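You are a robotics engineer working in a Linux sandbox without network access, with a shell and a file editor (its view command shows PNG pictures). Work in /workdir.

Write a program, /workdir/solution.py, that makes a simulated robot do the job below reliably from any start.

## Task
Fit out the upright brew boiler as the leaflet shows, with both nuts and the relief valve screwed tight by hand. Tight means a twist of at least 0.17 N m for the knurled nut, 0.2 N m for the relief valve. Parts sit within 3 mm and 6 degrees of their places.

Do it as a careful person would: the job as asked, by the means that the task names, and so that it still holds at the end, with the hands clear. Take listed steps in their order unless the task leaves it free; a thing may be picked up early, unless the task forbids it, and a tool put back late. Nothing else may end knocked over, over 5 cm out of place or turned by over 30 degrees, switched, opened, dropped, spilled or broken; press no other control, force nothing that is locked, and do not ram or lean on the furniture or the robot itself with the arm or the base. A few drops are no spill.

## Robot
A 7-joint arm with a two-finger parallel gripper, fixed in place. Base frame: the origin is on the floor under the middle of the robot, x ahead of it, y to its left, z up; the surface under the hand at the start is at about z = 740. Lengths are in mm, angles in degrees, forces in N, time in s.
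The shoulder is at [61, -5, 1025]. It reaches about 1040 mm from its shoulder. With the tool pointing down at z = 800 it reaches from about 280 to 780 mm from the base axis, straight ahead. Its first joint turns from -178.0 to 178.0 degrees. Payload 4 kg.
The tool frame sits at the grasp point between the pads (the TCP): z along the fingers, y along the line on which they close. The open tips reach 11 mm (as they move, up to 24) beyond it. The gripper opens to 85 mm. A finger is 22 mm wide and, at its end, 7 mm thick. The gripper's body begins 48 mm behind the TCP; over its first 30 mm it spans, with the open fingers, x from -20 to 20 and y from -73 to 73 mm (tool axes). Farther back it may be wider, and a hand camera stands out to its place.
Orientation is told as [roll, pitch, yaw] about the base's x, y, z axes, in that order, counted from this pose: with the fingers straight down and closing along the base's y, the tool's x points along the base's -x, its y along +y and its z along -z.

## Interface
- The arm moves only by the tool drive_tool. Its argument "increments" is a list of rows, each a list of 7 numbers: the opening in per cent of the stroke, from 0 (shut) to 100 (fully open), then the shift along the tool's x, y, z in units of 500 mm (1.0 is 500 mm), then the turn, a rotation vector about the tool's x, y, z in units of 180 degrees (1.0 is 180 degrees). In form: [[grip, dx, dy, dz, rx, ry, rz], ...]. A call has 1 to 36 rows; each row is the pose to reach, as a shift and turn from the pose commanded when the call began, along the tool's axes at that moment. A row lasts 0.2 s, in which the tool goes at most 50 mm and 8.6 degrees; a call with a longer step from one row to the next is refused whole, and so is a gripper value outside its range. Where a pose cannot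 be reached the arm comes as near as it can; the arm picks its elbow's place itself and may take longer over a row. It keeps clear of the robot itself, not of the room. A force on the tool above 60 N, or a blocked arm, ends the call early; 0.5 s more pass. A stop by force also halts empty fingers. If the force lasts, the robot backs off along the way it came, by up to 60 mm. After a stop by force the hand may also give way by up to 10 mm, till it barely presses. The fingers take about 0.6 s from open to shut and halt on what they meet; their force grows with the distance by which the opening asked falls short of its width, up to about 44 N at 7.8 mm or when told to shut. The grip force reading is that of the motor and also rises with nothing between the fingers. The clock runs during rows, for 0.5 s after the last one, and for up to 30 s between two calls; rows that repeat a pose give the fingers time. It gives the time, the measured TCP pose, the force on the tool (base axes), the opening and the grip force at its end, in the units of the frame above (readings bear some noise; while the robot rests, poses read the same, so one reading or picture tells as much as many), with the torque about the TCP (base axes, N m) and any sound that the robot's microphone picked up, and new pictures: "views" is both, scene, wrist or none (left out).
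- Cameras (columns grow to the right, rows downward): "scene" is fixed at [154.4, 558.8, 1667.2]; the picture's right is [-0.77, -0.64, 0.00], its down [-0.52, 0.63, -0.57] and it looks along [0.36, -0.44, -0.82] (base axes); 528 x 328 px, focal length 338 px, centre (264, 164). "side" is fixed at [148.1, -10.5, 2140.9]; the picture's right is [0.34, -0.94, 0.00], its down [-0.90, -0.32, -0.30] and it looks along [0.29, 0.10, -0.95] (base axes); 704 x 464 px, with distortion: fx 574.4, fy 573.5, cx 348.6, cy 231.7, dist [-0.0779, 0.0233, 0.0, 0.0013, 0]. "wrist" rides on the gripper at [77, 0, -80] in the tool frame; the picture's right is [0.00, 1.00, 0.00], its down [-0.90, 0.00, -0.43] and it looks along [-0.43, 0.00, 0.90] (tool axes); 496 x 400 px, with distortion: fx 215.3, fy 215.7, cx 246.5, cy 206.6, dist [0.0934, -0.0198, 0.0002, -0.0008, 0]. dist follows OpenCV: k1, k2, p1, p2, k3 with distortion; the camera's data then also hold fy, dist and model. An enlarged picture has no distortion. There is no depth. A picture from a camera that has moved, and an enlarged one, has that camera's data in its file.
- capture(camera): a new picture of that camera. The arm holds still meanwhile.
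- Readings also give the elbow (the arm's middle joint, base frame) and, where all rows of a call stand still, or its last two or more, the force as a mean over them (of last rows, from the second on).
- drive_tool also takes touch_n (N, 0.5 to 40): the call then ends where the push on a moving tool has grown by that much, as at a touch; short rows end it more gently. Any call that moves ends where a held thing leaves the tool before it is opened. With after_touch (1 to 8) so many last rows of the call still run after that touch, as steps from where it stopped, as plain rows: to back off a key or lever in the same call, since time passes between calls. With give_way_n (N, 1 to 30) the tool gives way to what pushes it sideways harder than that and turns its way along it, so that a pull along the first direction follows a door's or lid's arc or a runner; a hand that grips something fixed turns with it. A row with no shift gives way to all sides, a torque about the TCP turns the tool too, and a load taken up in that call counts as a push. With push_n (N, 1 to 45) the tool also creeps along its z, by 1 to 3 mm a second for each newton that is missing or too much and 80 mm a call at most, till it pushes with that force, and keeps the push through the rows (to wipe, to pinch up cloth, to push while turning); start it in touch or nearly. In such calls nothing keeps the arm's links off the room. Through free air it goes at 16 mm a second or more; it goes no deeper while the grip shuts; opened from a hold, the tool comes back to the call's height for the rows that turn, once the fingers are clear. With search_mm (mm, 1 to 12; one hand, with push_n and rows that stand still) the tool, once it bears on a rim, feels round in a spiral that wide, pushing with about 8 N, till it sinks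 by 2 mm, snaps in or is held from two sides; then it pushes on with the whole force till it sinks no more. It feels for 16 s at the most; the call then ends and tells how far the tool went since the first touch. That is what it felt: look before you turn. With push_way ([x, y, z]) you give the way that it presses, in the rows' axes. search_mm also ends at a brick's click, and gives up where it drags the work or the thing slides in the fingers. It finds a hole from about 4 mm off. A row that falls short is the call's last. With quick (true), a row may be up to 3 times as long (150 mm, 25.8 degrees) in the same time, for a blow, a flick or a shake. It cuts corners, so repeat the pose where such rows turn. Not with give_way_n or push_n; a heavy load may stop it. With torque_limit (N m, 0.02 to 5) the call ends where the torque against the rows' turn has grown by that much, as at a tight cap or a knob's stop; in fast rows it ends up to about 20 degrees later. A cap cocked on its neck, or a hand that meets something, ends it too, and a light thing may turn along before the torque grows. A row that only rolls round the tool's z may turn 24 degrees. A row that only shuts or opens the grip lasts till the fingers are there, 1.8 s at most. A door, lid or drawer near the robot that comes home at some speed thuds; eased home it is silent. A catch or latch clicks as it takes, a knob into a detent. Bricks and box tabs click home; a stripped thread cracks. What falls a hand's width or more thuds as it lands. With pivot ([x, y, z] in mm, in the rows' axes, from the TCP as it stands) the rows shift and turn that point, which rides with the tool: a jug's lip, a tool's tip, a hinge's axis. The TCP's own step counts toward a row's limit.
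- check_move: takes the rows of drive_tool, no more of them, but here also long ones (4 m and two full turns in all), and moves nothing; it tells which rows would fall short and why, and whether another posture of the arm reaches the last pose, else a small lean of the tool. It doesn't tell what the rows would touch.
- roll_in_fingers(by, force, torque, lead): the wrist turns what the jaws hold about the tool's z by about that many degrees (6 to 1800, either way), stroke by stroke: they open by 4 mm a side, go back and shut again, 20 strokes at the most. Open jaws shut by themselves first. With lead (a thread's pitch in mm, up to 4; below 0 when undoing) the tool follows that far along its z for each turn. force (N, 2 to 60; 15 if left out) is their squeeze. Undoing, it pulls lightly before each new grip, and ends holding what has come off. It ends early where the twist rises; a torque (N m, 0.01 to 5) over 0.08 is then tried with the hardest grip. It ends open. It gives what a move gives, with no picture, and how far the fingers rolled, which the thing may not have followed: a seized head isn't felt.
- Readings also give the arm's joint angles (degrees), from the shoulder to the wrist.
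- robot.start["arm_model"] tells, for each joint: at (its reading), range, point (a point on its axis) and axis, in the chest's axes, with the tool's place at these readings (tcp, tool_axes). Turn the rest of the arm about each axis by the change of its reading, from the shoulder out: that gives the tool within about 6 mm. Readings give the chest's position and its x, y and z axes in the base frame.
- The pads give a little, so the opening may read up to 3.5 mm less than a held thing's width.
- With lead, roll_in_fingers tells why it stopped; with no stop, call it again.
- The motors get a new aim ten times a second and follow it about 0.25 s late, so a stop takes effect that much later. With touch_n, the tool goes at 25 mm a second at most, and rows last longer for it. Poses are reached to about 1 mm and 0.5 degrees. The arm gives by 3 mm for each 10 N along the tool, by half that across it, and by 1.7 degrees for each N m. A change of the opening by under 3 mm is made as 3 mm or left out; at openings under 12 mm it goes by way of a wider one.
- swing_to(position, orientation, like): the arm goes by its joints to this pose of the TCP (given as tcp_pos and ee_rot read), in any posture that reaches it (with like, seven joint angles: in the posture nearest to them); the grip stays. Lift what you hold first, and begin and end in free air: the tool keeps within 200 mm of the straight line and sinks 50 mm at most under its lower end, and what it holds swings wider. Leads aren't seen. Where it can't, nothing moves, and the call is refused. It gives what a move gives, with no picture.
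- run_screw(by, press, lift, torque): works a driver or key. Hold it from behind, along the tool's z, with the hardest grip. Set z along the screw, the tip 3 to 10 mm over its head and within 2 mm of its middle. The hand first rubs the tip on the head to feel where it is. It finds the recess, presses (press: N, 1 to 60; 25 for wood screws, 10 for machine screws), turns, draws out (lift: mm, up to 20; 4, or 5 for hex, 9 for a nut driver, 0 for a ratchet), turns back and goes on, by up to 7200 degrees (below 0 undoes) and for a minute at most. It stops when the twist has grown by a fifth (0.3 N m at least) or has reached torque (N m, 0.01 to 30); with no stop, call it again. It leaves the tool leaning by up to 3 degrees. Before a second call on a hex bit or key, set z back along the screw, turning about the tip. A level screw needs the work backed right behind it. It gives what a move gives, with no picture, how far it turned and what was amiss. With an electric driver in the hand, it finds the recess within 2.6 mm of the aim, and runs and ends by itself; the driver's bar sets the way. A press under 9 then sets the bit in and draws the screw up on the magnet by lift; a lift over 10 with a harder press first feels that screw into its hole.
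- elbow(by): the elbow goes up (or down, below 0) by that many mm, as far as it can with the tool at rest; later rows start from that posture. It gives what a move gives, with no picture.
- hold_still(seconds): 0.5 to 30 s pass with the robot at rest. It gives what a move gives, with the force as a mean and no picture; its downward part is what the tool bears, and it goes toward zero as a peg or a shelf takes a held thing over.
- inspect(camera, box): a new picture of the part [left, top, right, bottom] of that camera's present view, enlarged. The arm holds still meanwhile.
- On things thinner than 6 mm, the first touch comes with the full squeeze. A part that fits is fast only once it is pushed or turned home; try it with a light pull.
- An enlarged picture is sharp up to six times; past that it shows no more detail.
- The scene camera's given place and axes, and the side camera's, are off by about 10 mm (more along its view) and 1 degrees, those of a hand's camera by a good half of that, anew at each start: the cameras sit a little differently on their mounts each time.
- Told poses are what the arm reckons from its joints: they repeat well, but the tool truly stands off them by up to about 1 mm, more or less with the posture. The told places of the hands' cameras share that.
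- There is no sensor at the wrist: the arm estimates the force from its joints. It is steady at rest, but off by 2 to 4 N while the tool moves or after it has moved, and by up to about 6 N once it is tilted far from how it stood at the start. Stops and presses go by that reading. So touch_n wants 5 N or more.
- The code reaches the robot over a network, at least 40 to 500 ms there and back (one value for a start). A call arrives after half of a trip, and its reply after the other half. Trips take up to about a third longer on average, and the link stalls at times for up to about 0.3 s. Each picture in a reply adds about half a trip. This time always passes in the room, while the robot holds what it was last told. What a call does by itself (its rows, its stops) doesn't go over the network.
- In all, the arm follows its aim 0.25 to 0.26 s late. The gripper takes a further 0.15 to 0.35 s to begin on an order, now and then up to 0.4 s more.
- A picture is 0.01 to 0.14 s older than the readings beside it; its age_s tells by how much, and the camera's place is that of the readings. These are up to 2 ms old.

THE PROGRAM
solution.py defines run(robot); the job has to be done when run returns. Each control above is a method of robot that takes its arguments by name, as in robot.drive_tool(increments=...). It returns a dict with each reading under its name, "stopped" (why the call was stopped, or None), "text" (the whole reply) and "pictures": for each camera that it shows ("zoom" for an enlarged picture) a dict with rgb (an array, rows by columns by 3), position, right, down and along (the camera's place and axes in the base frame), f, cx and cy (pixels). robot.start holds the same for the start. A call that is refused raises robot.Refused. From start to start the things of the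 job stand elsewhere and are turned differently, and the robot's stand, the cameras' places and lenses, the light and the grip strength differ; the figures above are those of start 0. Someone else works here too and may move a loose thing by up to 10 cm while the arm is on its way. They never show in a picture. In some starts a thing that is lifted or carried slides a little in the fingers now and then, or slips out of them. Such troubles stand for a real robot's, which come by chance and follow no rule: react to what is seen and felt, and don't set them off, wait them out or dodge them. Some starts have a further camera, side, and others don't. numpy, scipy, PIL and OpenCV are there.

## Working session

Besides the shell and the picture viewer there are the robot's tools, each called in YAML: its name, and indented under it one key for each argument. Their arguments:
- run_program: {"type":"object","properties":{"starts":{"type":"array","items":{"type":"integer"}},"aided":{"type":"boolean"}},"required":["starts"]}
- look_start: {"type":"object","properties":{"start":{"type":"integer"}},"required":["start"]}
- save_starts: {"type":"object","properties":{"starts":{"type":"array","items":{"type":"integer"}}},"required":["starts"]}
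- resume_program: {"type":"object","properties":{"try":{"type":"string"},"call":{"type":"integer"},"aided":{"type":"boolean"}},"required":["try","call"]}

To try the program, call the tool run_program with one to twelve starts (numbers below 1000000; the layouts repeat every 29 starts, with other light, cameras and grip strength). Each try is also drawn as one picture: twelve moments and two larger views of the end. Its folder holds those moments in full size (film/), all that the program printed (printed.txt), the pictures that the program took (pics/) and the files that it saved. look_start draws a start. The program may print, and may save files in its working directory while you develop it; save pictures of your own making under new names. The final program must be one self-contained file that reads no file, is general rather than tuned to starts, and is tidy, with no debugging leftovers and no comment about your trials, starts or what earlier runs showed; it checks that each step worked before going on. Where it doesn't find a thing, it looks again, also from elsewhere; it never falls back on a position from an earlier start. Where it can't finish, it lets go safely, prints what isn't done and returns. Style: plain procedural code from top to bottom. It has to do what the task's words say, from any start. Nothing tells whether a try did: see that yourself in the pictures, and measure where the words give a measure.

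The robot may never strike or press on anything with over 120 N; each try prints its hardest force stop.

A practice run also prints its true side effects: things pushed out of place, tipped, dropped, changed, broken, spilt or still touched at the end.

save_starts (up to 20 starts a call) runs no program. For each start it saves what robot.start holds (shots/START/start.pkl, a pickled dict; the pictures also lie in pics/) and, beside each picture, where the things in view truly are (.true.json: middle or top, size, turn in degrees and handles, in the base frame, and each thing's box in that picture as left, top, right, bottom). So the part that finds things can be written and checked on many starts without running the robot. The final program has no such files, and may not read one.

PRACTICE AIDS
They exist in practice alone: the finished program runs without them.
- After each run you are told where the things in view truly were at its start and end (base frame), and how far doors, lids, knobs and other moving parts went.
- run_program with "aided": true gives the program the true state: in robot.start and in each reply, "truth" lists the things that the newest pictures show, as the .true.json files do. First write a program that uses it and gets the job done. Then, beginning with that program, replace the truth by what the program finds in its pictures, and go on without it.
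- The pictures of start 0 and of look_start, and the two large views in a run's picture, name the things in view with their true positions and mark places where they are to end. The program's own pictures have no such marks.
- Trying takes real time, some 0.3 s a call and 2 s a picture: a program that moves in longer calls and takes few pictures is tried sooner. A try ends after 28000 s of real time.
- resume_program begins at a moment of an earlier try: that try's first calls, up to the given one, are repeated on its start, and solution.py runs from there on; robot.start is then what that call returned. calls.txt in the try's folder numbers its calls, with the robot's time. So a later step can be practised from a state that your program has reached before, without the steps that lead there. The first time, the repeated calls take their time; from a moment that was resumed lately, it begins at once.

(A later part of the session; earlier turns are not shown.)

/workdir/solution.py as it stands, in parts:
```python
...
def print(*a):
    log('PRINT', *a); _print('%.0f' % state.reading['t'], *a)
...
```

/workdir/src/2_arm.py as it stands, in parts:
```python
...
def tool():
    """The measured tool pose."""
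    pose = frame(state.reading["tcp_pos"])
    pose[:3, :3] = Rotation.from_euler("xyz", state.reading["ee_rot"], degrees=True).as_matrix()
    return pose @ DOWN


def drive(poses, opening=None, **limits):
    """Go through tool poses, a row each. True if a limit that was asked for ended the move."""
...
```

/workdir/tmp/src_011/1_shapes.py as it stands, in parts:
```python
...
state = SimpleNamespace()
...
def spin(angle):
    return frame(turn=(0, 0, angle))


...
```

```bash
cd /workdir && cat src/4_survey.py; cat dev/hook_log.py dev/build.sh dev/lg.sh dev/h.py
```

```text
# ---------------------------------------------------------------- finding things

CELL = 4.0
GROUND = np.stack(np.meshgrid(np.arange(200, 1100, CELL), np.arange(-640, 760, CELL), [TABLE + 4]), -1)[:, :, 0]
ON_BENCH = (10, 10, 0.3, 0.1, 0.1, 10)
LOOSE = (3, 3, 3, 10, 10, 10)
MOUNT_ERROR = (6, 6, 6, 0.6, 0.6, 0.6)
MOUNT_KNOWN = (0.001,) * 6
SUPPORTS = (0, 8, 16)


def ground_map(pictures, colour):
    """For each cell of the bench, the share of pictures that show a colour there; and how many show it at all."""
    looks = [look_up(picture, picture.masks[colour], GROUND) for picture in pictures]
    count = np.sum([shown for _, shown in looks], axis=0)
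    return np.sum([values & shown for values, shown in looks], axis=0) / np.maximum(count, 1), count


def map_bench(pictures):
    """Note where the bench's top lies bare, and how far it goes."""
    share, count = ground_map(pictures, "bench")
    state.bare = cv2.morphologyEx((share > 0.1).astype(np.uint8), cv2.MORPH_OPEN, np.ones((4, 4), np.uint8)) > 0
    state.covered = (count > 0) & ~state.bare
    if not state.bare.any():
        raise Trouble("the bench is not in view")
    state.bench = cv2.convexHull(GROUND[state.bare][:, :2].astype(np.float32))


def best_footprint(inside, size, yaws):
    """Where a rectangle best lies on a map, with bare bench around it: its pose and score."""
    offsets = np.arange(-60, 61) * CELL
    cells, best = np.stack(np.meshgrid(offsets, offsets, [0]), -1)[:, :, 0], (None, -1)
    for yaw in yaws:
        outside = (abs(place(spin(-yaw), cells)[..., :2]) - np.array(size) / 2).max(-1)
        inner, outer = (outside < 0) & (outside > -24), (outside > 0) & (outside < 16)
        scores = (cv2.filter2D(inside.astype(np.float32), -1, inner / inner.sum(), borderType=cv2.BORDER_CONSTANT)
                  + cv2.filter2D(state.bare.astype(np.float32), -1, outer / outer.sum() / 2 - inner / inner.sum(),
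                                 borderType=cv2.BORDER_CONSTANT))
        if scores.max() > best[1]:
            best = frame((*GROUND.reshape(-1, 3)[scores.argmax(), :2], TABLE), (0, 0, yaw)), scores.max()
    return best


def within(pose, size):
    """The cells of the bench in a rectangle."""
    return (abs(place(inv(pose), GROUND)[..., :2]) < np.array(size) / 2).all(-1)


def note_boiler(pose):
    state.things["boiler"] = BOILER, pose
    state.things.update({name: (PARTS[name], pose @ where) for name, where in state.fitted.items()})


def track_boiler(pictures, reach):
    """Bring the boiler's pose up to date if it stands about where it did."""
    spread = (3, 3, 0.001, 0.001, 0.001, 3)
    pose, support = fit(BOILER, state.things["boiler"][1], pictures, spread, reach, surroundings("boiler"))
    if support > 0.55:
        note_boiler(pose)
    return support > 0.55


def find_boiler(pictures, mount):
    """Note the boiler's pose, found by its brass nipple, its outline and its edges."""
    rough = []
    for spot in [spot for spot in colour_spots("brass", pictures) if spot[2] > TABLE + 100][:14]:
        poses = np.array([frame((*spot[:2], TABLE), (0, 0, yaw)) @ frame((-NIPPLE_X, 0, 0)) for yaw in range(0, 360, 10)])
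        rough.append(best_cover(BOILER, poses, views_of(BOILER, spot, pictures), np.array([6, 6, 0, 0, 0, 8])))
    found, told = [], state.camera
    for (pose, _), turn in product(sorted(rough, key=lambda entry: -entry[1])[:3], (0, -12, 12)):
        pose, _ = fit(BOILER, pose @ spin(turn), pictures, ON_BENCH, 16, mount=mount)
        pose, support = fit(BOILER, pose, pictures, ON_BENCH, 8, mount=mount)
        found.append((support, pose, state.camera))
        state.camera = told
    support, pose, camera = max(found, key=lambda entry: entry[0], default=(0, None, None))
    if support < 0.62:
        raise Trouble("the boiler was not found")
    state.camera = camera
    note_boiler(pose)


def find_fixtures(pictures):
    """Note the two kitting boards, the leaflet and the parts bin, as far as they are in view."""
    pale = (ground_map(pictures, "pale")[0] > 0.3) & ~state.bare & ~within(state.things["boiler"][1], (190, 160))
    for name in ("board 1", "board 2"):
        rough, score = best_footprint(pale, (170, 190), range(0, 180, 4))
        if score > 0.95:
            flat, _ = fit(BOARD, rough, pictures, ON_BENCH, 10, surroundings())
            trials = [(fit(extras, flat @ spin(turn), pictures, (0.01,) * 6, 2, surroundings())[1], model, turn)
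                      for model, extras in BOARD_KINDS for turn in (0, 180)]
            _, model, turn = max(trials, key=lambda trial: trial[0])
            state.things[name] = model, flat @ spin(turn)
            pale &= ~within(flat, (200, 220))
    beyond = GROUND[..., 0] > state.things["boiler"][1][0, 3] + 100
    rough, score = best_footprint(pale & beyond, (420, 193), range(-110, -69, 2))
    if score > 0.15:
        state.things["leaflet"] = LEAFLET, rough @ frame((0, -96, 0)) @ LEAFLET_SLOPE
    blue = (ground_map(pictures, "blue")[0] > 0.1) & ~state.bare
    count, labels = cv2.connectedComponents(blue.astype(np.uint8))
    for label in range(1, count):
        cells = GROUND[labels == label][:, :2].astype(np.float32)
        if len(cells) > 90 and on_bench(np.percentile(cells, 50, axis=0), 40):
            outline = cv2.boxPoints(cv2.minAreaRect(cells)).astype(float)
            state.things[f"bin {label}"] = shape([prism(outline, 0, 65)], 50), up(TABLE)


def resting_poses(model, spot, tilt):
    """The ways in which a part may rest at a tilt with its telling colour at a spot."""
    poses = []
    for yaw, roll in product(range(0, 360, 15 if tilt else 360), range(0, model.period or 1, 20 if tilt else 10)):
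        pose = spin(yaw) @ lean(tilt) @ spin(roll)
        anchor, lowest = place(pose, model.anchor), place(pose, model.corners)[:, 2].min()
        levels = [TABLE + support - lowest for support in SUPPORTS if abs(TABLE + support - lowest + anchor[2] - spot[2]) < 20]
        poses += [frame((*(spot - anchor)[:2], z)) @ pose for z in levels + [max(spot[2] - anchor[2], TABLE - lowest)]]
    return np.array(poses)


def footing(model, pose, things):
    """1 for a part that rests on something; less if it would float or be sunk in the bench."""
    points = place(pose, model.corners)
    lowest = points[:, 2].min() - TABLE
    return np.exp(-(max(distance(things, points, 0, lowest) - 3, -lowest - 3, 0) / 6) ** 2)


def raised_out(model, pose, things):
    """A resting part's pose, raised by the little that it seems sunk into the bench or a board."""
    points = place(pose, model.corners)
    slabs = [(BOARD, where) for other, where in things if any(other is kind for kind, _ in BOARD_KINDS)]
    return up(np.clip(-distance(slabs, points, 0, points[:, 2].min() - TABLE), 0, 3)) @ pose


def refine(model, poses, views, things, spread):
    """A part's pose by its colours and then its edges, and how sure that is (0 to 1)."""
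    rough, _ = best_cover(model, poses, views, np.array(spread) / (1, 1, 1, 3, 3, 2))
    reach = round(2 + 2 * max(zoom_at(view, rough[:3, 3]) for view in views))
    pose, support = max((fit(model, rough @ spin(turn), views, spread, reach, things)
                         for turn in ((0, 20, -20) if model.period == 60 else (0,))), key=lambda entry: entry[1])
    return pose, cover(model, pose[None], views, True)[0] * (0.3 + 0.7 * support)


def locate(model, spots, pictures, things, guess=None):
    """The likeliest pose of a part at one of the spots, or near a guess, and how sure it is."""
    trials, found = [], []
    for spot in spots:
        views = views_of(model, spot, pictures, things)
        groups = [resting_poses(model, spot, tilt) for tilt in model.tilts] + ([] if guess is None else [guess[None]])
        trials += [(cover(model, poses, views, False).max(), poses, views) for poses in groups if len(views) > 1]
    for _, poses, views in sorted(trials, key=lambda trial: -trial[0])[:7]:
        pose, sure = refine(model, poses, views, things, LOOSE)
        if model.reversible and tilt_of(pose) > 90:
            pose = pose @ frame(model.middle) @ DOWN @ frame(-model.middle)
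        found.append((pose, sure * footing(model, pose, things) * (1 if tilt_of(pose) < 8 else 0.92)))
    if not found:
        return None, 0
    pose, sure = max(found, key=lambda entry: entry[1])
    if tilt_of(pose) < model.level:
        pose = frame(place(pose, model.anchor), (0, 0, yaw_of(pose))) @ frame(-np.array(model.anchor))
    return raised_out(model, pose, things), sure


def find_part(model, pictures):
    """The likeliest pose of a part among what the known things leave unexplained, or None."""
    others = [thing for name, thing in state.things.items() if name.startswith(("leaflet", "bin"))]
    spots = [spot for spot in colour_spots(model.colour, pictures, surroundings())
             if distance(others, np.linspace((*spot[:2], TABLE), (*spot[:2], TABLE + 270), 28)) > 12]
    pose, sure = locate(model, spots[:12], pictures, surroundings())
    return pose if sure > 0.3 else None


def explain(pictures, things, sought=()):
    """Strike the known things' colours from the pictures, so that a sought thing is not mixed up with them."""
    for picture in pictures:
        spared = outline_mask(picture, sought)
        for model, pose in things:
            coloured = SimpleNamespace(bodies=[solid for solid in model.bodies if solid.colour])
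            mask = outline_mask(picture, [(coloured, pose)], 5) & ~spared
            for colour in {solid.colour for solid in coloured.bodies}:
                picture.masks[colour] = picture.masks[colour] & ~mask


def find_parts(pictures, names):
    """Note where the named parts are; the large ones first, since the small ones have their colours."""
    explain(pictures, surroundings())
    for name in sorted(names, key=lambda name: -PARTS[name].radius):
        pose = find_part(PARTS[name], pictures)
        if pose is not None:
            state.things[name] = PARTS[name], pose
            explain(pictures, [state.things[name]])


def sweep(near, far, shift):
    """Pictures of the whole bench from two rows of places, so that each spot shows from several sides."""
    stops = [(near, y + shift, -75) for y in range(-220, 461, 170)]
    stops += [(far, y - shift, -255) for y in range(400, -281, -170)]
    pictures = []
    for x, y, yaw in stops:
        travel(within_reach(frame((x, y, 1070), (0, 0, yaw + heading((x, y)) / 3)) @ DOWN))
        pictures.append(snap((68, 2, 428, 292)))
    if state.cast is None:
        balance_colours(pictures)
    return [sort_colours(picture) for picture in pictures]


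def calibrate(pictures):
    """Find how the camera sits on the hand, from the boiler seen all round and from the pads."""
    pose = state.things["boiler"][1]
    top, close = place(pose, (0, 0, FLANGE_TOP)), []
    for yaw, slant in ((90, 0), (155, 22), (220, 0), (290, 22)):
        turned = spin(heading(top)) @ lean(-slant) @ spin(yaw) @ DOWN
        travel(within_reach(frame(top - place(turned @ CAMERA, (0, 0, 230))) @ turned))
        close.append(snap_at(top, 80))
    grip(55)
    pad_pictures = [snap_at(place(tool(), (11, 0, 0)), 45)]
    pose, _ = fit(BOILER, pose, pictures + close, ON_BENCH, 12, mount=MOUNT_ERROR)
    pose, support = fit(BOILER, pose, pictures + close, ON_BENCH, 8, mount=MOUNT_ERROR, pad_pictures=pad_pictures)
    if support < 0.62:
        raise Trouble("the boiler was not seen clearly")
    state.calibrated = True
    note_boiler(pose)


def survey(wanted):
    """Look over the bench, if need be from other places too, until the wanted part is found."""
    for rows in ((490, 600, 0), (640, 430, 70), (400, 680, -60)):
        if not state.held:
            grip(STROKE)
        pictures = sweep(*rows)
        try:
            map_bench(pictures)
            if not state.calibrated:
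                find_boiler(pictures, MOUNT_ERROR)
                calibrate(pictures)
                map_bench([sort_colours(picture) for picture in pictures])
            elif not track_boiler(pictures, 5):
                find_boiler(pictures, MOUNT_KNOWN)
        except Trouble as trouble:
            print(f"Looking again: {trouble}.")
            continue
        state.things = {name: state.things[name] for name in ("boiler", *state.fitted)}
        find_fixtures(pictures)
        find_parts(pictures, [name for name in PARTS if name not in state.fitted and not (state.held and name == wanted)])
        if state.held or wanted in state.things:
            return
    raise Trouble(f"the {wanted} was not found")


def two_pictures(point, radius, turned):
    """Close pictures of a point from two places, with the hand turned like the given pose if it can be."""
    things, goals = surroundings(), []
    outward = spin(heading(point)) @ lean(-18) @ spin(-heading(point))
    stances = [turned, outward @ turned] + [outward @ spin(heading(point) + yaw) @ DOWN for yaw in (120, 240)]
    for stance, back, (x, y) in product(stances, (85, 130), ((0, 0), (90, 0), (20, 100), (20, -100), (-80, 0))):
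        goal = stance.copy()
        goal[:3, 3] = point - stance[:3, :3] @ (x, y, back + radius)
        goal = within_reach(goal)
        eye = place(goal, state.camera[:3, 3])
        sight, (ahead, aside, away) = (eye - point) / norm(eye - point), place(inv(goal), point)
        if (len(goals) < 2 and ahead > -100 and abs(aside) < 130 and away > 60 and np.isfinite(strain(goal))
                and all(sight @ other < 0.95 for _, other in goals)
                and min(clearance(goal, state.opening, things), load_clearance(goal, things)) > 20
                and not hidden(things, point[None] + sight * radius, eye)[0]):
            goals.append((goal, sight))
    if len(goals) < 2:
        raise Trouble("there is no clear view")
    pictures = []
    for goal, _ in goals[::-1]:
        travel(goal)
        pictures.append(sort_colours(snap_at(point, radius + 20)))
    return pictures




# ======== dev hook
import pickle, traceback, time as _time
np.set_printoptions(precision=1, suppress=True, linewidth=200)
GUARD = 1800; LOG = open('log.txt', 'w'); PICS = []; EVENTS = []; DEPTH = [0]; TRUTH = {}; CALLS = [0]
def log(*a):
    LOG.write('%6.1f #%d ' % (state.reading['t'] if hasattr(state, 'reading') else 0, CALLS[0]) + '  ' * DEPTH[0] + ' '.join(str(x) for x in a) + '\n'); LOG.flush()
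def _sh(pose, model=None):
    if pose is None: return 'None'
    return '%s yaw %.1f tilt %.1f' % (place(pose, model.middle if model else (0, 0, 0)), yaw_of(pose), tilt_of(pose))
def _nm(model):
    return next((n for n, m in [*PARTS.items(), ('boiler', BOILER)] if m is model), '?')
def _truth(name):
    return [(t['centre'], t.get('yaw'), t.get('tilt')) for t in TRUTH.get('last', []) if name.split()[-1] in t['name']]
class _Robot:
    def __init__(s, r): s.r = r; s.start = r.start; s.Refused = r.Refused
    def __getattr__(s, k):
        f = getattr(s.r, k)
        def call(**kw):
            r = f(**kw); CALLS[0] += 1
            if r.get('t', 0) > GUARD or CALLS[0] > 2000: raise KeyboardInterrupt('time guard')
            if r.get('truth'): TRUTH['last'] = r['truth']
            if k == 'drive_tool':
                lim = {a: b for a, b in kw.items() if a != 'increments'}
                log('. drive n=%d g=%.1f' % (len(kw['increments']), kw['increments'][-1][0] * .85), lim or '', '->', r['tcp_pos'], r['ee_rot'], 'gap', r['finger_gap'], 'F', r['force'], 'T', r['wrist_torque'], 'q', np.round(r['joint angles']).astype(int), r['stopped'] or '', [l for l in r['text'].split('\n') if 'ound' in l or 'reach' in l] or '')
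            elif k != 'inspect': log('. ' + k, kw, r.get('joint angles'), r.get('stopped'), r.get('text', '')[-300:].replace('\n', '|') if k in ('roll_in_fingers',) else '')
            return r
        return call
def _wrap(fname, before=None, after=None):
    f = globals()[fname]
    def g(*a, **k):
        if before is not None: log('>', fname, before(*a, **k))
        DEPTH[0] += 1; t0 = _time.process_time()
        try: r = f(*a, **k)
        finally: DEPTH[0] -= 1
        if after: log('<', fname, after(r, *a, **k), 'cpu %.1f' % (_time.process_time() - t0))
        return r
    globals()[fname] = g
_snap = snap
def snap(box):
    p = _snap(box)
    p.id = len(PICS)
    PICS.append(dict(jpg=cv2.imencode('.jpg', p.rgb.astype(np.uint8), [1, 97])[1], f=p.f, centre=p.centre, size=p.size, tool=p.tool.copy(), gap=p.gap, id=p.id,
                     held=state.held and (_nm(state.held[0]), state.held[1]), truth=TRUTH.get('last'), camera=state.camera, cast=state.cast,
                     things={n: (next((i for i, k in enumerate(BOARD_KINDS) if k[0] is m), None) if n.startswith('board') else m.bodies[0].outline if n.startswith('bin') else None, w) for n, (m, w) in state.things.items()}))
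    log('snap', p.id)
    return p
_first = lambda *a, **k: a[0] if a and isinstance(a[0], str) else ''
for _n in 'install take put_in tighten check recover park pick'.split():
    if _n in globals(): _wrap(_n, _first)
_wrap('survey', _first, lambda r, *a: '\n' + ''.join('        %s %s\n' % (n, _sh(w, m)) for n, (m, w) in state.things.items()) + ' cam %s %s' % ((inv(CAMERA) @ state.camera)[:3, 3], turn_of(inv(CAMERA) @ state.camera).round(2).tolist()))
_wrap('locate', None, lambda r, m, *a: '%s %s sure %.2f truth %s' % (_nm(m), _sh(r[0], m), r[1], _truth(_nm(m))))
_wrap('track_boiler', None, lambda r, *a: '%s %s truth %s' % (r, _sh(state.things['boiler'][1]), _truth('boiler')))
_wrap('plan_grasp', None, lambda r, n: '%s parking %s slant %.0f goal %s spare %d flat %d' % (n, r.parking and r.parking.__name__, tilt_of(r.goal @ DOWN), r.goal[:3, 3], r.spare, r.flat) if r else 'NONE')
_fit = fit
def fit(model, pose, pictures, spread, *a, **k):
    r = _fit(model, pose, pictures, spread, *a, **k)
    if len(pictures) <= 2 and traceback.extract_stack()[-2].name not in ('<genexpr>', 'refine', 'look_at_held'):
        d = inv(pose) @ r[0]; log('fit', _nm(model), _sh(r[0], model), 'moved', d[:3, 3], turn_of(d), 'support %.2f' % r[1])
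    return r
_wrap('refine', None, None)
_lah = look_at_held
def look_at_held(*a):
    g = state.held[1]; ok = _lah(*a); d = state.held[1] @ inv(g); m = state.held[0]
    log('held moved', ok, place(state.held[1], m.anchor) - place(g, m.anchor), turn_of(d), 'world', _sh(tool() @ state.held[1], m), 'truth', _truth(_nm(m)))
    return ok
_print = print
def print(*a):
    log('PRINT', *a); _print('%.0f' % state.reading['t'], *a)
_run = run
def run(robot):
    try: _run(_Robot(robot))
    except BaseException: log(traceback.format_exc()); _print(traceback.format_exc()[-900:])
    finally:
        log('END cpu %.0f' % _time.process_time())
        pickle.dump(dict(pics=PICS, bare=getattr(state, 'bare', None), bench=getattr(state, 'bench', None)), open('data.pkl', 'wb'))
#!/bin/bash
# build.sh [out] [hook]
cd /workdir; out=${1:-solution.py}; cat src/*.py $2 > $out
#!/bin/bash
# lg.sh run from-pattern [n]: compact log
sed -n "/$2/,\$p" runs/$1/log.txt | sed -E 's/\. drive //; s/the torque grew.*/TQ/; s/stopped in //; s/the force on the tool changed.*/TOUCH/; s/ T \[[^]]*\]//; s/ q \[[^]]*\]//' | head -${3:-60} | cut -c1-${4:-210}
import glob,pickle,sys,time
sys.path.insert(0,'/workdir/dev')
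from mont import mont
for _f in sorted(glob.glob('/workdir/src/*.py')): exec(compile(open(_f).read(),_f,'exec'))
np.set_printoptions(precision=2,suppress=True,linewidth=170)
def revive(p):
    if hasattr(p,'jpg'): p.rgb=cv2.imdecode(p.jpg,1)
    rgb=p.rgb=p.rgb.astype(np.float32); smooth=np.log(cv2.GaussianBlur(rgb,(0,0),0.8)+8)
    p.logs=cv2.GaussianBlur(np.log(rgb+25),(0,0),0.8); p.tint=smooth[...,:2]-smooth[...,1:]
    if not hasattr(p,'hand'): p.hand=[(fingers(p.gap),p.tool)]
    return p
def load(s,run='008'):
    D=pickle.load(open('/workdir/runs/%s_start%d/data.pkl'%(run,s),'rb'))
    for k,v in D.items():
        if k=='truth': continue
        for p in (v if isinstance(v,list) else [v]): revive(p)
    state.camera=CAMERA.copy(); state.things={}; state.fitted={}; balance_colours(D['sweep'])
    for k,v in D.items():
        if k=='truth': continue
        for p in (v if isinstance(v,list) else [v]): sort_colours(p)
    return D
def tpose(t): return frame((t['centre'][0],t['centre'][1],TABLE),(0,0,t['yaw']))
def overlay(p,things,scale=2,gain=1.,crop=None):
    im=cv2.resize(np.clip(p.rgb*gain,0,255).astype(np.uint8),None,fx=scale,fy=scale,interpolation=cv2.INTER_CUBIC); eye=eye_of(p); U=[]
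    for model,pose in things:
        sight=place(inv(pose),eye[:3,3])-model.edges[:,:3]
        one,other=(sight*model.edges[:,6:9]).sum(1)>0,(sight*model.edges[:,9:12]).sum(1)>0
        e=model.edges[(one!=other)|(one&(model.edges[:,12]>0))]; P=place(pose,e[:,:3]); P=P[~hidden(things,P,eye[:3,3])]
        for u in (pixels(p,P)+.5)*scale-.5:
            if abs(u).max()<5000: cv2.circle(im,(int(round(u[0])),int(round(u[1]))),1 if scale>1 else 0,(255,0,255),-1); U.append(u)
    if crop and U:
        U=np.array(U); a=np.maximum(U.min(0)-crop,0).astype(int); b=(U.max(0)+crop).astype(int); c=im[a[1]:b[1],a[0]:b[0]]
        if c.size: im=c
    return im
def show(pose,model=None):
    c=place(pose,model.middle if model else (0,0,0)); return '%s yaw %.1f tilt %.1f'%(np.round(c,1),yaw_of(pose),tilt_of(pose))
def delta():
    d=inv(CAMERA)@state.camera; return np.r_[d[:3,3],turn_of(d)]
def things_of(d):
    th={}
    for n,(x,w) in d['things'].items():
        th[n]=(PARTS[n] if n in PARTS else BOILER if n=='boiler' else LEAFLET if n=='leaflet' else BOARD_KINDS[x][0] if n.startswith('board') else shape([prism(x,0,65)],50)),w
    return th
def run_data(run):
    D=pickle.load(open('/workdir/runs/%s/data.pkl'%run,'rb')); state.bare=D['bare']; state.bench=D['bench']; state.fitted={}; state.held=None
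    state.cast=D['pics'][-1]['cast']; return D
def pic(D,i,setup=True):
    d=D['pics'][i]; p=SimpleNamespace(**d); p.hand=[(fingers(p.gap),p.tool)]+([(PARTS[d['held'][0]],p.tool@d['held'][1])] if d['held'] else [])
    if setup: state.camera=d['camera']; state.things=things_of(d)
    return sort_colours(revive(p))
def masks_img(p):
    im=np.zeros(p.rgb.shape,np.uint8)
    for c,v in dict(red=(255,0,0),copper=(200,100,40),brass=(230,220,60),green=(0,140,0),bench=(60,110,110),blue=(0,0,255),pale=(200,200,200)).items(): im[p.masks[c]]=v
    return im
def save(ims,name='tmp/m.png',cols=3,h=420):
    ims=[cv2.resize(i,(int(i.shape[1]*h/i.shape[0]),h),interpolation=cv2.INTER_AREA) for i in ims]; w=max(i.shape[1] for i in ims)
    ims=[np.pad(i,((0,2),(0,w-i.shape[1]+2),(0,0))) for i in ims]; ims+=[ims[0]*0]*(-len(ims)%cols)
    cv2.imwrite(name,np.vstack([np.hstack(ims[k:k+cols]) for k in range(0,len(ims),cols)])[...,::-1])
```

```bash
cd /workdir && ls runs | tail -30; grep -n "> tighten\|> check\|PRINT" runs/012_start8/log.txt | head -30
```

```text
004_start0
005_start7
006_start0
007_start0
008_start1
008_start14
008_start2
008_start9
009_start1
009_start17
009_start2
009_start5
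010_start1
010_start17
010_start2
010_start5
011_start0
011_start1
011_start17
011_start2
011_start3
011_start5
012_start0
012_start10
012_start11
012_start14
012_start15
012_start19
012_start8
012_start9
85: 101.4 #52   > check gasket
118: 139.3 #73   > check heating element
151: 169.2 #94   > tighten first nut
242: 427.4 #184   PRINT Trouble with the first nut: the first nut does not get tight.
287: 461.3 #207   > tighten first nut
378: 704.5 #297   PRINT Trouble with the first nut: the first nut does not get tight.
423: 739.0 #320   > tighten first nut
518:1030.2 #414   PRINT Trouble with the first nut: the first nut does not get tight.
563:1063.7 #437   > tighten first nut
651:1339.8 #524   PRINT Trouble with the first nut: the first nut does not get tight.
696:1373.9 #547   > tighten first nut
711:1419.2 #561   > check first nut
746:1453.1 #584   > tighten second nut
832:1687.0 #669   PRINT Trouble with the second nut: the second nut does not get tight.
876:1722.0 #692   > tighten second nut
```

```bash
cd /workdir && ls runs/006* runs/007* | head -60; grep -n "roll" runs/006*/calls.txt runs/007*/calls.txt | head -20
```

```text
runs/006_start0:
calls.txt
film
film.png
log.txt
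pics
printed.txt
solution.py

runs/007_start0:
calls.txt
film
film.png
log.txt
pics
printed.txt
shots.pkl
solution.py
runs/006_start0/calls.txt:80:80 168.4 s roll_in_fingers
runs/006_start0/calls.txt:82:82 228.2 s roll_in_fingers
runs/006_start0/calls.txt:84:84 289.2 s roll_in_fingers
runs/006_start0/calls.txt:86:86 302.0 s roll_in_fingers
runs/007_start0/calls.txt:80:80 168.4 s roll_in_fingers
runs/007_start0/calls.txt:82:82 228.2 s roll_in_fingers
runs/007_start0/calls.txt:84:84 289.2 s roll_in_fingers
runs/007_start0/calls.txt:86:86 302.0 s roll_in_fingers
```

```bash
cd /workdir && cat runs/007_start0/printed.txt | tail -40 | cut -c1-400; tail -30 runs/007_start0/log.txt | cut -c1-400; grep -n "roll" -B5 -A8 runs/007_start0/solution.py | tail -60
```

```text
stroke 369.1 e [ 0.1 -0.4 -0.5] [ 0.1 -0.1 -0.3] z 906.6 yaw 169.7 F [0.3, -0.2, 1.3] Tz -0.07 gap 24.9 20.9  []
stroke 378.4 e [ 0.9 -0.6 -0.9] [ 0.1 -0.3 -0.3] z 905.8 yaw 169.7 F [2.8, -2.5, -0.4] Tz 0.09 gap 24.4 16.6  []
stroke 386.3 e [-0.5 -0.1 -1. ] [ 0.  -0.3 -0.2] z 905.2 yaw 169.8 F [-0.5, -4.4, 1.1] Tz 0.01 gap 24.9 16.5  []
stroke 394.1 e [ 0.  -0.1 -1.4] [ 0.1 -0.1 -0.3] z 904.3 yaw 169.7 F [0.2, -3.2, 0.9] Tz -0.1 gap 24.9 16.5  []
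stroke 402.3 e [-0.2  0.  -1.2] [-0.  -0.2 -0.3] z 904.1 yaw 169.7 F [-1.2, -1.0, -0.3] Tz -0.07 gap 24.4 16.7  []
stroke 410.1 e [-0.5 -0.4 -0.9] [ 0.1 -0.2 -0.5] z 903.9 yaw 169.5 F [0.6, -3.2, 0.1] Tz 0.04 gap 24.9 21.6  []
stroke 418.0 e [-0.2 -0.4 -0.7] [-0.  -0.2 -0.4] z 903.6 yaw 169.6 F [-2.0, -0.6, 1.3] Tz -0.15 gap 24.9 16.8  []
stroke 426.2 e [-0.5 -0.1 -1.2] [-0.  -0.1 -0.4] z 902.6 yaw 169.6 F [0.0, -3.1, 0.7] Tz -0.07 gap 24.4 17.1  []
stroke 434.4 e [ 0.1 -0.2 -0.4] [ 0.1 -0.2  0. ] z 903.0 yaw 170.0 F [0.1, -1.6, 3.4] Tz -0.14 gap 24.4 17.5  []
stroke 441.6 e [0. 0. 0.] [-0. -0.  0.] z 902.0 yaw -29.7 F [-0.3, 1.0, -1.3] Tz -0.25 gap 24.4 17.0 stopped in row 2: the torque grew by the amount asked; the c []
   truth [([554.0, 187.0, 884.0], 49.0, 0), ([580.0, 120.0, 884.0], 102.0, 0)]
open 443.1 e [ 0.9 -0.7  0. ] [0.  0.1 0.1] z 902.0 yaw -29.6 F [0.8, 1.4, -1.0] Tz -0.02 gap 33.7 0.1  []
hard 444.3 e [ 1.  -0.4  0. ] [0.1 0.  0.1] z 902.0 yaw -29.6 F [2.0, 1.8, -1.1] Tz 0.0 gap 24.4 44.2  []
tight 0.5 448.9 e [ 0.3 -0.3  0. ] [0.3 0.  0.7] z 902.0 yaw -65.0 F [0.6, -0.5, 2.0] Tz 0.3 gap 24.9 43.5  []
   truth [([554.0, 187.0, 884.0], 49.0, 0), ([580.0, 120.0, 884.0], 80.0, 0)]
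open 450.3 e [ 0.4 -0.3  0. ] [0.3 0.  0.1] z 902.0 yaw -65.6 F [0.1, 0.2, 0.6] Tz -0.05 gap 34.3 0.1  []
hard 453.1 e [ 1.  -0.6  0.3] [ 0.1 -0.2  0.2] z 902.3 yaw -29.5 F [-0.4, 1.7, 0.6] Tz 0.18 gap 24.4 43.8  []
tight 0.9 456.6 e [ 0.1 -0.1  0.1] [-0.1 -0.   1. ] z 902.1 yaw -64.7 F [1.6, 1.7, -0.7] Tz 0.4 gap 24.9 43.6  []
   truth [([554.0, 187.0, 884.0], 49.0, 0), ([580.0, 120.0, 884.0], 79.0, 0)]
open 457.9 e [ 0.1 -0.2  0.2] [-0.1 -0.   0.3] z 902.2 yaw -65.4 F [1.8, 1.6, -0.5] Tz -0.05 gap 34.3 0.1  []
probe 467.3 e [0.8 0.1 0.3] [-0.1 -0.2  0.2] z 833.3 yaw -99.8 F [0.5, -2.2, 1.3] Tz -0.07 gap 13.6 44.0  []
lift 469.3 e [1.4 0.2 0.2] [-0.1 -0.2  0.2] z 903.2 yaw -99.8 F [1.0, 1.6, 0.1] Tz -0.14 gap 13.6 43.8  []
over 476.9 e [ 0.3 -0.1  0.7] [ 0.2 -0.2  0.2] z 964.7 yaw 21.0 F [-2.0, 0.9, 1.8] Tz -0.02 gap 13.6 43.8  []
touch 481.5 e [0. 0. 0.] [ 0. -0. -0.] z 915.2 yaw 21.0 F [-0.4, 0.6, 0.7] Tz 0.01 gap 13.6 43.3 stopped in row 20: the force on the tool changed by as much  []
   truth [([567.0, 153.0, 869.0], 35.0, 0)]
push 484.8 e [0. 0. 0.] [ 0. -0. -0.] z 915.2 yaw 21.0 F [0.3, 0.7, 1.4] Tz 0.0 gap 13.6 43.9 stopped in row 12: the force on the tool changed by as much  []
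   truth [([567.0, 154.0, 869.0], 35.0, 0)]
washer 494.6 e [ 0.4 -0.7 -0.9] [-0.1  0.1  0.1] z 777.5 yaw -76.9 F [-3.0, 0.8, 0.2] Tz -0.06 gap 24.0 17.2  []
down 503.4 e [ 0.4  0.1 -0.4] [-0.   0.  -0.2] z 891.5 yaw 20.6 F [0.8, 0.8, 0.1] Tz 0.01 gap 24.0 17.2  []
   truth [([626.0, 176.0, 869.0], 21.0, 0)]
```

```bash
cd /workdir && sed -n 151,200p runs/012_start8/log.txt | cut -c1-260
```

```text
 169.2 #94   > tighten first nut
 169.2 #95     . drive n=1 g=33.0  -> [577.8, 33.1, 939.7] [0.3, -0.8, 56.3] gap 32.5 F [1.2, 2.2, -0.9] T [-0.31, 0.19, -0.03] q [  23   36   34   82  -21   69 -110]  
 170.3 #96     . drive n=35 g=33.0  -> [576.9, 32.3, 928.8] [0.1, -0.2, -59.1] gap 32.5 F [1.7, 0.1, 0.4] T [0.04, 0.18, -0.02] q [-12  37 -28  81  18  66 103]  
 178.2 #97     . drive n=3 g=33.0  -> [576.6, 32.8, 903.6] [-0.2, 0.2, -59.6] gap 32.5 F [0.1, 0.8, 0.8] T [-0.01, 0.03, 0.04] q [-12  39 -27  83  18  63 102]  
 179.5 #98     . drive n=1 g=0.0  -> [576.8, 32.8, 903.9] [0.0, 0.2, -59.6] gap 24.4 F [1.5, 1.3, 1.5] T [-0.04, 0.06, 0.11] q [-12  39 -27  83  18  63 102]  
 180.9 #99     . drive n=19 g=0.0 {'torque_limit': 0.9} -> [576.6, 31.8, 902.8] [0.2, 0.2, 66.3] gap 24.4 F [0.4, -1.4, 0.1] T [-0.14, 0.15, 0.05] q [ 40  52  71  85 -49  79 -79]  
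 186.5 #100     . drive n=1 g=33.0  -> [576.8, 32.9, 902.9] [0.2, 0.2, 66.3] gap 32.8 F [0.0, 1.6, 1.1] T [-0.14, -0.01, 0.11] q [ 40  52  71  85 -49  79 -79]  
 187.9 #101     . drive n=10 g=33.0  -> [576.6, 32.9, 904.4] [-0.2, 0.0, -59.1] gap 32.8 F [1.3, 1.0, -0.6] T [-0.14, 0.17, -0.03] q [-29  53 -66  82  49  77  81]  
 191.8 #102     . drive n=1 g=0.0  -> [576.7, 33.2, 904.0] [-0.2, 0.0, -59.2] gap 24.7 F [1.9, 0.1, 1.3] T [0.04, 0.1, -0.01] q [-29  53 -66  82  49  76  81]  
 193.1 #103     . drive n=19 g=0.0 {'torque_limit': 0.9} -> [576.2, 32.4, 902.8] [0.1, 0.2, 66.2] gap 24.4 F [0.3, -2.4, 2.1] T [-0.04, 0.05, 0.03] q [ 42  62  88  86 -62  91 -71]  
 198.3 #104     . drive n=1 g=33.0  -> [577.2, 32.7, 903.8] [0.1, 0.2, 66.6] gap 33.3 F [0.7, 0.5, 1.2] T [0.02, 0.14, -0.07] q [ 42  62  88  85 -62  90 -71]  
 199.5 #105     . drive n=10 g=33.0  -> [577.5, 32.1, 904.2] [-0.2, 0.1, -59.3] gap 33.3 F [1.2, 0.0, -1.0] T [0.07, 0.07, 0.0] q [-31  60 -79  82  59  85  74]  
 203.2 #106     . drive n=1 g=0.0  -> [577.3, 32.0, 903.7] [0.0, 0.1, -59.3] gap 24.7 F [3.2, -0.7, 0.4] T [0.16, 0.02, 0.03] q [-31  60 -79  82  59  85  74]  
 204.5 #107     . drive n=19 g=0.0 {'torque_limit': 0.9} -> [577.0, 34.1, 902.7] [0.1, 0.0, 66.7] gap 24.7 F [1.2, 2.9, -0.1] T [-0.02, 0.12, 0.05] q [ 41  54  76  86 -53  82 -76]  
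 209.8 #108     . drive n=1 g=33.0  -> [576.8, 33.1, 903.6] [0.1, 0.0, 66.7] gap 33.5 F [1.4, 0.5, -0.4] T [-0.04, 0.31, -0.01] q [ 41  54  76  86 -53  82 -76]  
 211.1 #109     . drive n=10 g=33.0  -> [576.7, 32.6, 904.6] [-0.1, 0.0, -59.2] gap 33.5 F [0.6, 0.8, 1.4] T [-0.22, 0.11, 0.02] q [-28  51 -63  82  46  75  82]  
 215.0 #110     . drive n=1 g=0.0  -> [576.9, 33.1, 904.3] [-0.1, 0.0, -59.3] gap 24.7 F [2.3, 1.1, 0.4] T [-0.15, 0.05, 0.04] q [-28  51 -63  82  46  75  82]  
 216.3 #111     . drive n=19 g=0.0 {'torque_limit': 0.9} -> [576.5, 33.1, 902.7] [0.2, -0.1, 66.9] gap 24.7 F [0.6, -0.3, 0.2] T [0.09, 0.04, -0.02] q [ 36  47  62  85 -42  73 -83]  
 222.6 #112     . drive n=1 g=33.0  -> [576.9, 32.9, 903.3] [0.2, -0.1, 66.4] gap 33.5 F [1.7, 0.4, 0.1] T [-0.02, 0.23, 0.11] q [ 37  47  62  85 -42  73 -84]  
 224.7 #113     . drive n=10 g=33.0  -> [577.5, 32.4, 904.7] [-0.1, 0.0, -58.9] gap 33.5 F [0.6, 0.1, -0.4] T [0.07, 0.11, -0.08] q [-30  55 -71  82  52  79  79]  
 228.6 #114     . drive n=1 g=0.0  -> [577.5, 32.5, 904.4] [-0.2, 0.0, -59.0] gap 24.7 F [1.1, 0.2, 0.0] T [0.09, 0.16, -0.05] q [-30  55 -70  82  52  79  79]  
 229.9 #115     . drive n=19 g=0.0 {'torque_limit': 0.9} -> [576.8, 33.7, 903.3] [0.3, 0.1, 66.9] gap 24.4 F [2.4, 2.2, -0.3] T [0.0, 0.14, 0.01] q [ 42  59  84  85 -58  87 -72]  
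 235.2 #116     . drive n=1 g=33.0  -> [576.5, 32.5, 903.2] [0.3, 0.1, 66.9] gap 33.3 F [1.1, 1.3, -1.0] T [-0.23, 0.14, 0.0] q [ 42  59  84  85 -58  87 -72]  
 236.3 #117     . drive n=10 g=33.0  -> [576.9, 32.1, 904.2] [-0.2, 0.4, -59.4] gap 33.3 F [2.1, 0.1, 0.6] T [-0.01, 0.22, 0.03] q [-32  63 -83  82  62  88  73]  
 240.0 #118     . drive n=1 g=0.0  -> [577.2, 32.5, 904.5] [-0.2, 0.4, -59.5] gap 24.4 F [3.5, 0.8, 0.7] T [0.0, 0.18, 0.03] q [-32  63 -83  82  62  88  73]  
 241.4 #119     . drive n=19 g=0.0 {'torque_limit': 0.9} -> [576.7, 33.4, 903.1] [0.1, 0.2, 66.4] gap 24.4 F [0.2, 2.6, -0.1] T [0.02, -0.08, 0.15] q [ 40  52  72  85 -50  79 -78]  
 246.6 #120     . drive n=1 g=33.0  -> [576.6, 32.9, 903.2] [0.1, 0.1, 66.4] gap 33.3 F [0.9, 0.7, 1.3] T [-0.08, 0.18, 0.14] q [ 40  52  72  86 -50  79 -78]  
 248.0 #121     . drive n=10 g=33.0  -> [576.5, 33.3, 904.0] [-0.3, 0.1, -59.1] gap 33.3 F [-0.9, -0.5, -0.6] T [0.14, -0.05, -0.06] q [-29  53 -66  82  48  76  81]  
 251.8 #122     . drive n=2 g=33.0  -> [577.6, 31.1, 904.2] [-0.3, 0.1, -59.4] gap 33.3 F [0.2, 0.0, -0.1] T [0.08, 0.13, -0.06] q [-29  53 -66  82  48  76  81]  
 253.0 #123     . drive n=2 g=33.0  -> [577.4, 33.4, 903.8] [0.4, 0.0, -59.4] gap 33.3 F [1.1, -1.1, -0.4] T [0.18, 0.19, -0.01] q [-29  52 -66  83  48  75  81]  
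 254.1 #124     . drive n=2 g=33.0  -> [576.7, 32.5, 904.3] [0.0, -0.3, -59.4] gap 33.3 F [1.3, 0.4, 0.1] T [0.01, 0.21, -0.04] q [-29  52 -65  83  48  76  81]  
 255.3 #125     . drive n=1 g=0.0  -> [577.0, 32.7, 904.4] [0.1, -0.3, -59.4] gap 24.7 F [3.3, 1.1, 0.0] T [0.0, 0.35, -0.02] q [-29  52 -66  83  48  76  81]  
 256.6 #126     . drive n=19 g=0.0 {'torque_limit': 0.9} -> [576.6, 33.5, 903.4] [-0.1, -0.1, 66.5] gap 24.7 F [0.3, 2.6, 1.2] T [0.01, 0.01, 0.03] q [ 43  62  88  86 -62  90 -70]  
 261.9 #127     . drive n=1 g=33.0  -> [576.6, 32.7, 903.4] [-0.1, -0.1, 66.5] gap 33.3 F [-0.3, 0.4, -0.1] T [0.02, 0.07, 0.01] q [ 42  62  88  86 -62  90 -70]  
 263.2 #128     . drive n=10 g=33.0  -> [577.4, 31.8, 903.8] [0.1, -0.1, -59.5] gap 33.3 F [-0.2, 1.1, 0.4] T [-0.15, -0.01, 0.0] q [-31  60 -78  82  59  84  74]  
 267.0 #129     . drive n=2 g=33.0  -> [576.3, 33.4, 904.8] [0.0, 0.0, -59.7] gap 33.3 F [0.6, 0.8, 0.7] T [-0.06, 0.14, -0.03] q [-31  60 -78  82  58  84  74]  
 268.1 #130     . drive n=2 g=33.0  -> [577.1, 31.9, 903.6] [0.0, 0.0, -59.2] gap 33.3 F [0.9, 0.2, 0.7] T [0.04, 0.19, -0.02] q [-31  60 -78  82  59  84  75]  
 269.2 #131     . drive n=1 g=0.0  -> [577.3, 32.1, 903.9] [0.1, 0.0, -59.2] gap 24.7 F [1.5, 0.4, 1.3] T [0.09, 0.13, -0.03] q [-31  60 -78  82  59  84  74]  
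 270.6 #132     . drive n=19 g=0.0 {'torque_limit': 0.9} -> [576.8, 34.1, 902.5] [0.0, 0.0, 66.6] gap 24.7 F [-4.0, 1.3, 1.2] T [0.02, 0.26, 0.06] q [ 41  54  76  86 -53  81 -76]  
 275.8 #133     . drive n=1 g=33.0  -> [577.0, 34.1, 902.6] [-0.1, -0.1, 66.2] gap 33.5 F [0.0, 1.3, 0.1] T [-0.18, 0.03, 0.08] q [ 41  54  76  86 -53  81 -76]  
 278.0 #134     . drive n=10 g=33.0  -> [576.9, 32.3, 903.3] [-0.1, -0.1, -58.7] gap 33.5 F [0.4, 0.6, -0.3] T [-0.06, -0.03, 0.06] q [-28  52 -64  82  47  75  82]  
 282.1 #135     . drive n=2 g=33.0  -> [577.1, 32.3, 904.6] [-0.1, -0.1, -59.2] gap 33.5 F [0.8, 0.3, -0.3] T [-0.03, 0.01, 0.05] q [-28  51 -64  82  46  75  82]  
 283.3 #136     . drive n=1 g=0.0  -> [577.3, 32.5, 904.5] [0.0, -0.1, -59.2] gap 24.7 F [0.8, -0.1, -0.3] T [0.07, -0.01, 0.05] q [-28  51 -64  82  46  75  82]  
 284.6 #137     . drive n=19 g=0.0 {'torque_limit': 0.9} -> [576.8, 33.6, 903.5] [-0.1, -0.2, 66.4] gap 24.7 F [-4.7, 2.4, 0.9] T [-0.03, 0.05, 0.0] q [ 37  47  62  86 -42  73 -84]  
 290.1 #138     . drive n=1 g=33.0  -> [576.9, 33.6, 903.6] [-0.2, -0.2, 66.0] gap 33.3 F [0.9, -0.1, 1.0] T [0.1, 0.2, 0.01] q [ 37  47  62  86 -42  73 -84]  
 292.3 #139     . drive n=10 g=33.0  -> [577.7, 32.5, 904.8] [0.1, 0.1, -58.5] gap 33.3 F [-0.7, 0.5, -0.5] T [-0.04, -0.17, -0.03] q [-30  56 -73  82  54  80  78]  
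 296.2 #140     . drive n=2 g=33.0  -> [577.0, 32.7, 903.6] [-0.1, 0.1, -59.6] gap 33.3 F [1.7, 2.0, -0.2] T [-0.21, 0.24, 0.01] q [-30  56 -72  82  54  80  77]  
 297.4 #141     . drive n=1 g=0.0  -> [577.1, 32.7, 903.8] [-0.1, 0.1, -59.6] gap 24.7 F [1.7, 2.0, 0.2] T [-0.16, 0.19, 0.01] q [-30  56 -72  82  54  80  77]  
 298.7 #142     . drive n=19 g=0.0 {'torque_limit': 0.9} -> [576.5, 33.5, 903.5] [0.0, 0.0, 66.5] gap 24.7 F [0.6, 0.6, 0.4] T [0.01, 0.08, 0.12] q [ 42  58  82  86 -57  86 -73]  
 305.5 #143     . drive n=1 g=33.0  -> [576.2, 32.5, 903.5] [0.0, 0.0, 66.4] gap 33.5 F [-0.2, -0.1, -0.8] T [0.01, -0.15, -0.08] q [ 42  58  82  86 -57  86 -73]  
```

```bash
cd /workdir && cat > dev/e1.py <<'EOF'

def run(robot):
    vars(state).update(robot=robot, reading=robot.start, opening=33, held=None, width=0, things={}, fitted={})
    def tr():
        r = robot.capture(camera='wrist')
        print('   truth', [(t['name'], t['centre'], t.get('yaw')) for t in r.get('truth', []) if 'nut' in t['name'] or 'boiler' in t['name']])
    start = tool()
    drive([start @ spin(a) for a in (20, 40, 60, 80, 100, 117, 117)])
    print(state.reading['tcp_pos'], state.reading['ee_rot'], state.reading['joint angles'])
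    tr()
    for k in range(5):
        r = robot.roll_in_fingers(by=900, force=20, torque=0.25, lead=1)
        state.reading = r
        print(k, r['text'])
        print({a: b for a, b in r.items() if a not in ('text', 'pictures', 'truth')})
        tr()
EOF
cat src/1_shapes.py src/2_arm.py dev/e1.py > solution.py; sed -n 95,99p runs/012_start8/calls.txt
```

```text
95 170.3 s drive_tool
96 178.2 s drive_tool
97 179.5 s drive_tool
98 180.9 s drive_tool
99 186.5 s drive_tool
```

resume_program:
  try: "012_start8"
  call: 97
  aided: true

```text
start 8: the program ran to its end; ended at 381 s after 12 calls; force stops 0; side effects: none; picture: runs/013_start8/film.png
truly, at the start (base frame, mm): upright brew boiler middle [534.0, 34.0, 816.0], turned -124.0 degrees; flange gasket middle [662.0, 328.0, 757.0], turned -93.0 degrees; coiled heating element middle [631.0, -179.0, 790.0], turned 27.0 degrees; thermostat probe middle [564.0, -177.0, 787.0], turned -86.0 degrees; copper washer middle [655.0, 244.0, 757.0], turned -93.0 degrees; knurled nut middle [511.0, 285.0, 750.0], turned 68.0 degrees; knurled nut middle [456.0, 238.0, 746.0], turned -151.0 degrees; relief valve middle [340.0, -173.0, 752.0], turned 2.0 degrees
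truly, at the end (base frame, mm): upright brew boiler middle [534.0, 34.0, 816.0], turned -124.0 degrees; flange gasket middle [546.0, 52.0, 867.0], turned -124.0 degrees; coiled heating element middle [546.0, 52.0, 833.0], turned 56.0 degrees; thermostat probe middle [563.0, -177.0, 787.0], turned -86.0 degrees; copper washer middle [655.0, 244.0, 757.0], turned -93.0 degrees; knurled nut middle [511.0, 285.0, 750.0], turned 68.0 degrees; knurled nut middle [577.0, 33.0, 884.0], turned 100.0 degrees; relief valve middle [340.0, -173.0, 752.0], turned 2.0 degrees; leaflet middle [819.0, -45.0, 873.0], turned -86.0 degrees; kitting board middle [616.0, 285.0, 748.0], turned -93.0 degrees; kitting board middle [522.0, -230.0, 790.0], turned -86.0 degrees
]], 'fingers rolled': 342.0, 'strokes': 4}
   truth [('upright brew boiler', [534.0, 34.0, 816.0], -124.0), ('knurled nut', [511.0, 285.0, 750.0], 68.0), ('knurled nut', [577.0, 33.0, 884.0], 103.0)]
3 t: 368.3
tcp_pos: [577.1, 32.2, 902.2]
ee_rot: [-0.1, -0.2, 56.3]
force: [0.4, -0.2, 0.0]
mean force: [0.36, -0.16, 0.03]
wrist_torque: [0.09, 0.04, -0.06]
finger_gap: 35.9
gripper_force: 0.0
joint angles: [22.4, 37.8, 32.2, 85.1, -21.6, 63.2, -109.5]
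elbow: [303.2, 94.1, 1354.9]
chest position: [-0.0, 0.1, 1024.9]
chest axes: [[1.0, 0.0, 0.0], [0.0, 1.0, 0.0], [0.0, 0.0, 1.0]]
fingers rolled: 0.0
strokes: 2
stopped: the twist at the wrist rose to the torque asked for
{'stopped': 'the twist at the wrist rose to the torque asked for', 't': 368.3, 'tcp_pos': [577.1, 32.2, 902.2], 'ee_rot': [-0.1, -0.2, 56.3], 'force': [0.4, -0.2, 0.0], 'mean force': [0.36, -0.16, 0.03], 'wrist_torque': [0.09, 0.04, -0.06], 'finger_gap': 35.9, 'gripper_force': 0.0, 'joint angles': [22.4, 37.8, 32.2, 85.1, -21.6, 63.2, -109.5], 'elbow': [303.2, 94.1, 1354.9], 'chest position': [-0.0, 0.1, 1024.9], 'chest axes': [[1.0, 0.0, 0.0], [0.0, 1.0, 0.0], [0.0, 0.0, 1.0]], 'fingers rolled': 0.0, 'strokes': 2}
   truth [('upright brew boiler', [534.0, 34.0, 816.0], -124.0), ('knurled nut', [511.0, 285.0, 750.0], 68.0), ('knurled nut', [577.0, 33.0, 884.0], 101.0)]
4 t: 380.6
tcp_pos: [577.1, 32.4, 902.3]
ee_rot: [-0.1, -0.2, 55.2]
force: [0.6, 0.3, 0.3]
mean force: [0.57, 0.34, 0.19]
wrist_torque: [0.02, 0.06, 0.06]
finger_gap: 35.9
gripper_force: 0.1
joint angles: [22.6, 37.8, 32.5, 85.1, -21.8, 63.2, -110.5]
elbow: [303.2, 94.1, 1354.9]
chest position: [-0.0, 0.1, 1024.9]
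chest axes: [[1.0, 0.0, 0.0], [0.0, 1.0, 0.0], [0.0, 0.0, 1.0]]
fingers rolled: 0.0
strokes: 2
stopped: the twist at the wrist rose to the torque asked for
{'stopped': 'the twist at the wrist rose to the torque asked for', 't': 380.6, 'tcp_pos': [577.1, 32.4, 902.3], 'ee_rot': [-0.1, -0.2, 55.2], 'force': [0.6, 0.3, 0.3], 'mean force': [0.57, 0.34, 0.19], 'wrist_torque': [0.02, 0.06, 0.06], 'finger_gap': 35.9, 'gripper_force': 0.1, 'joint angles': [22.6, 37.8, 32.5, 85.1, -21.8, 63.2, -110.5], 'elbow': [303.2, 94.1, 1354.9], 'chest position': [-0.0, 0.1, 1024.9], 'chest axes': [[1.0, 0.0, 0.0], [0.0, 1.0, 0.0], [0.0, 0.0, 1.0]], 'fingers rolled': 0.0, 'strokes': 2}
   truth [('upright brew boiler', [534.0, 34.0, 816.0], -124.0), ('knurled nut', [511.0, 285.0, 750.0], 68.0), ('knurled nut', [577.0, 33.0, 884.0], 100.0)]
```

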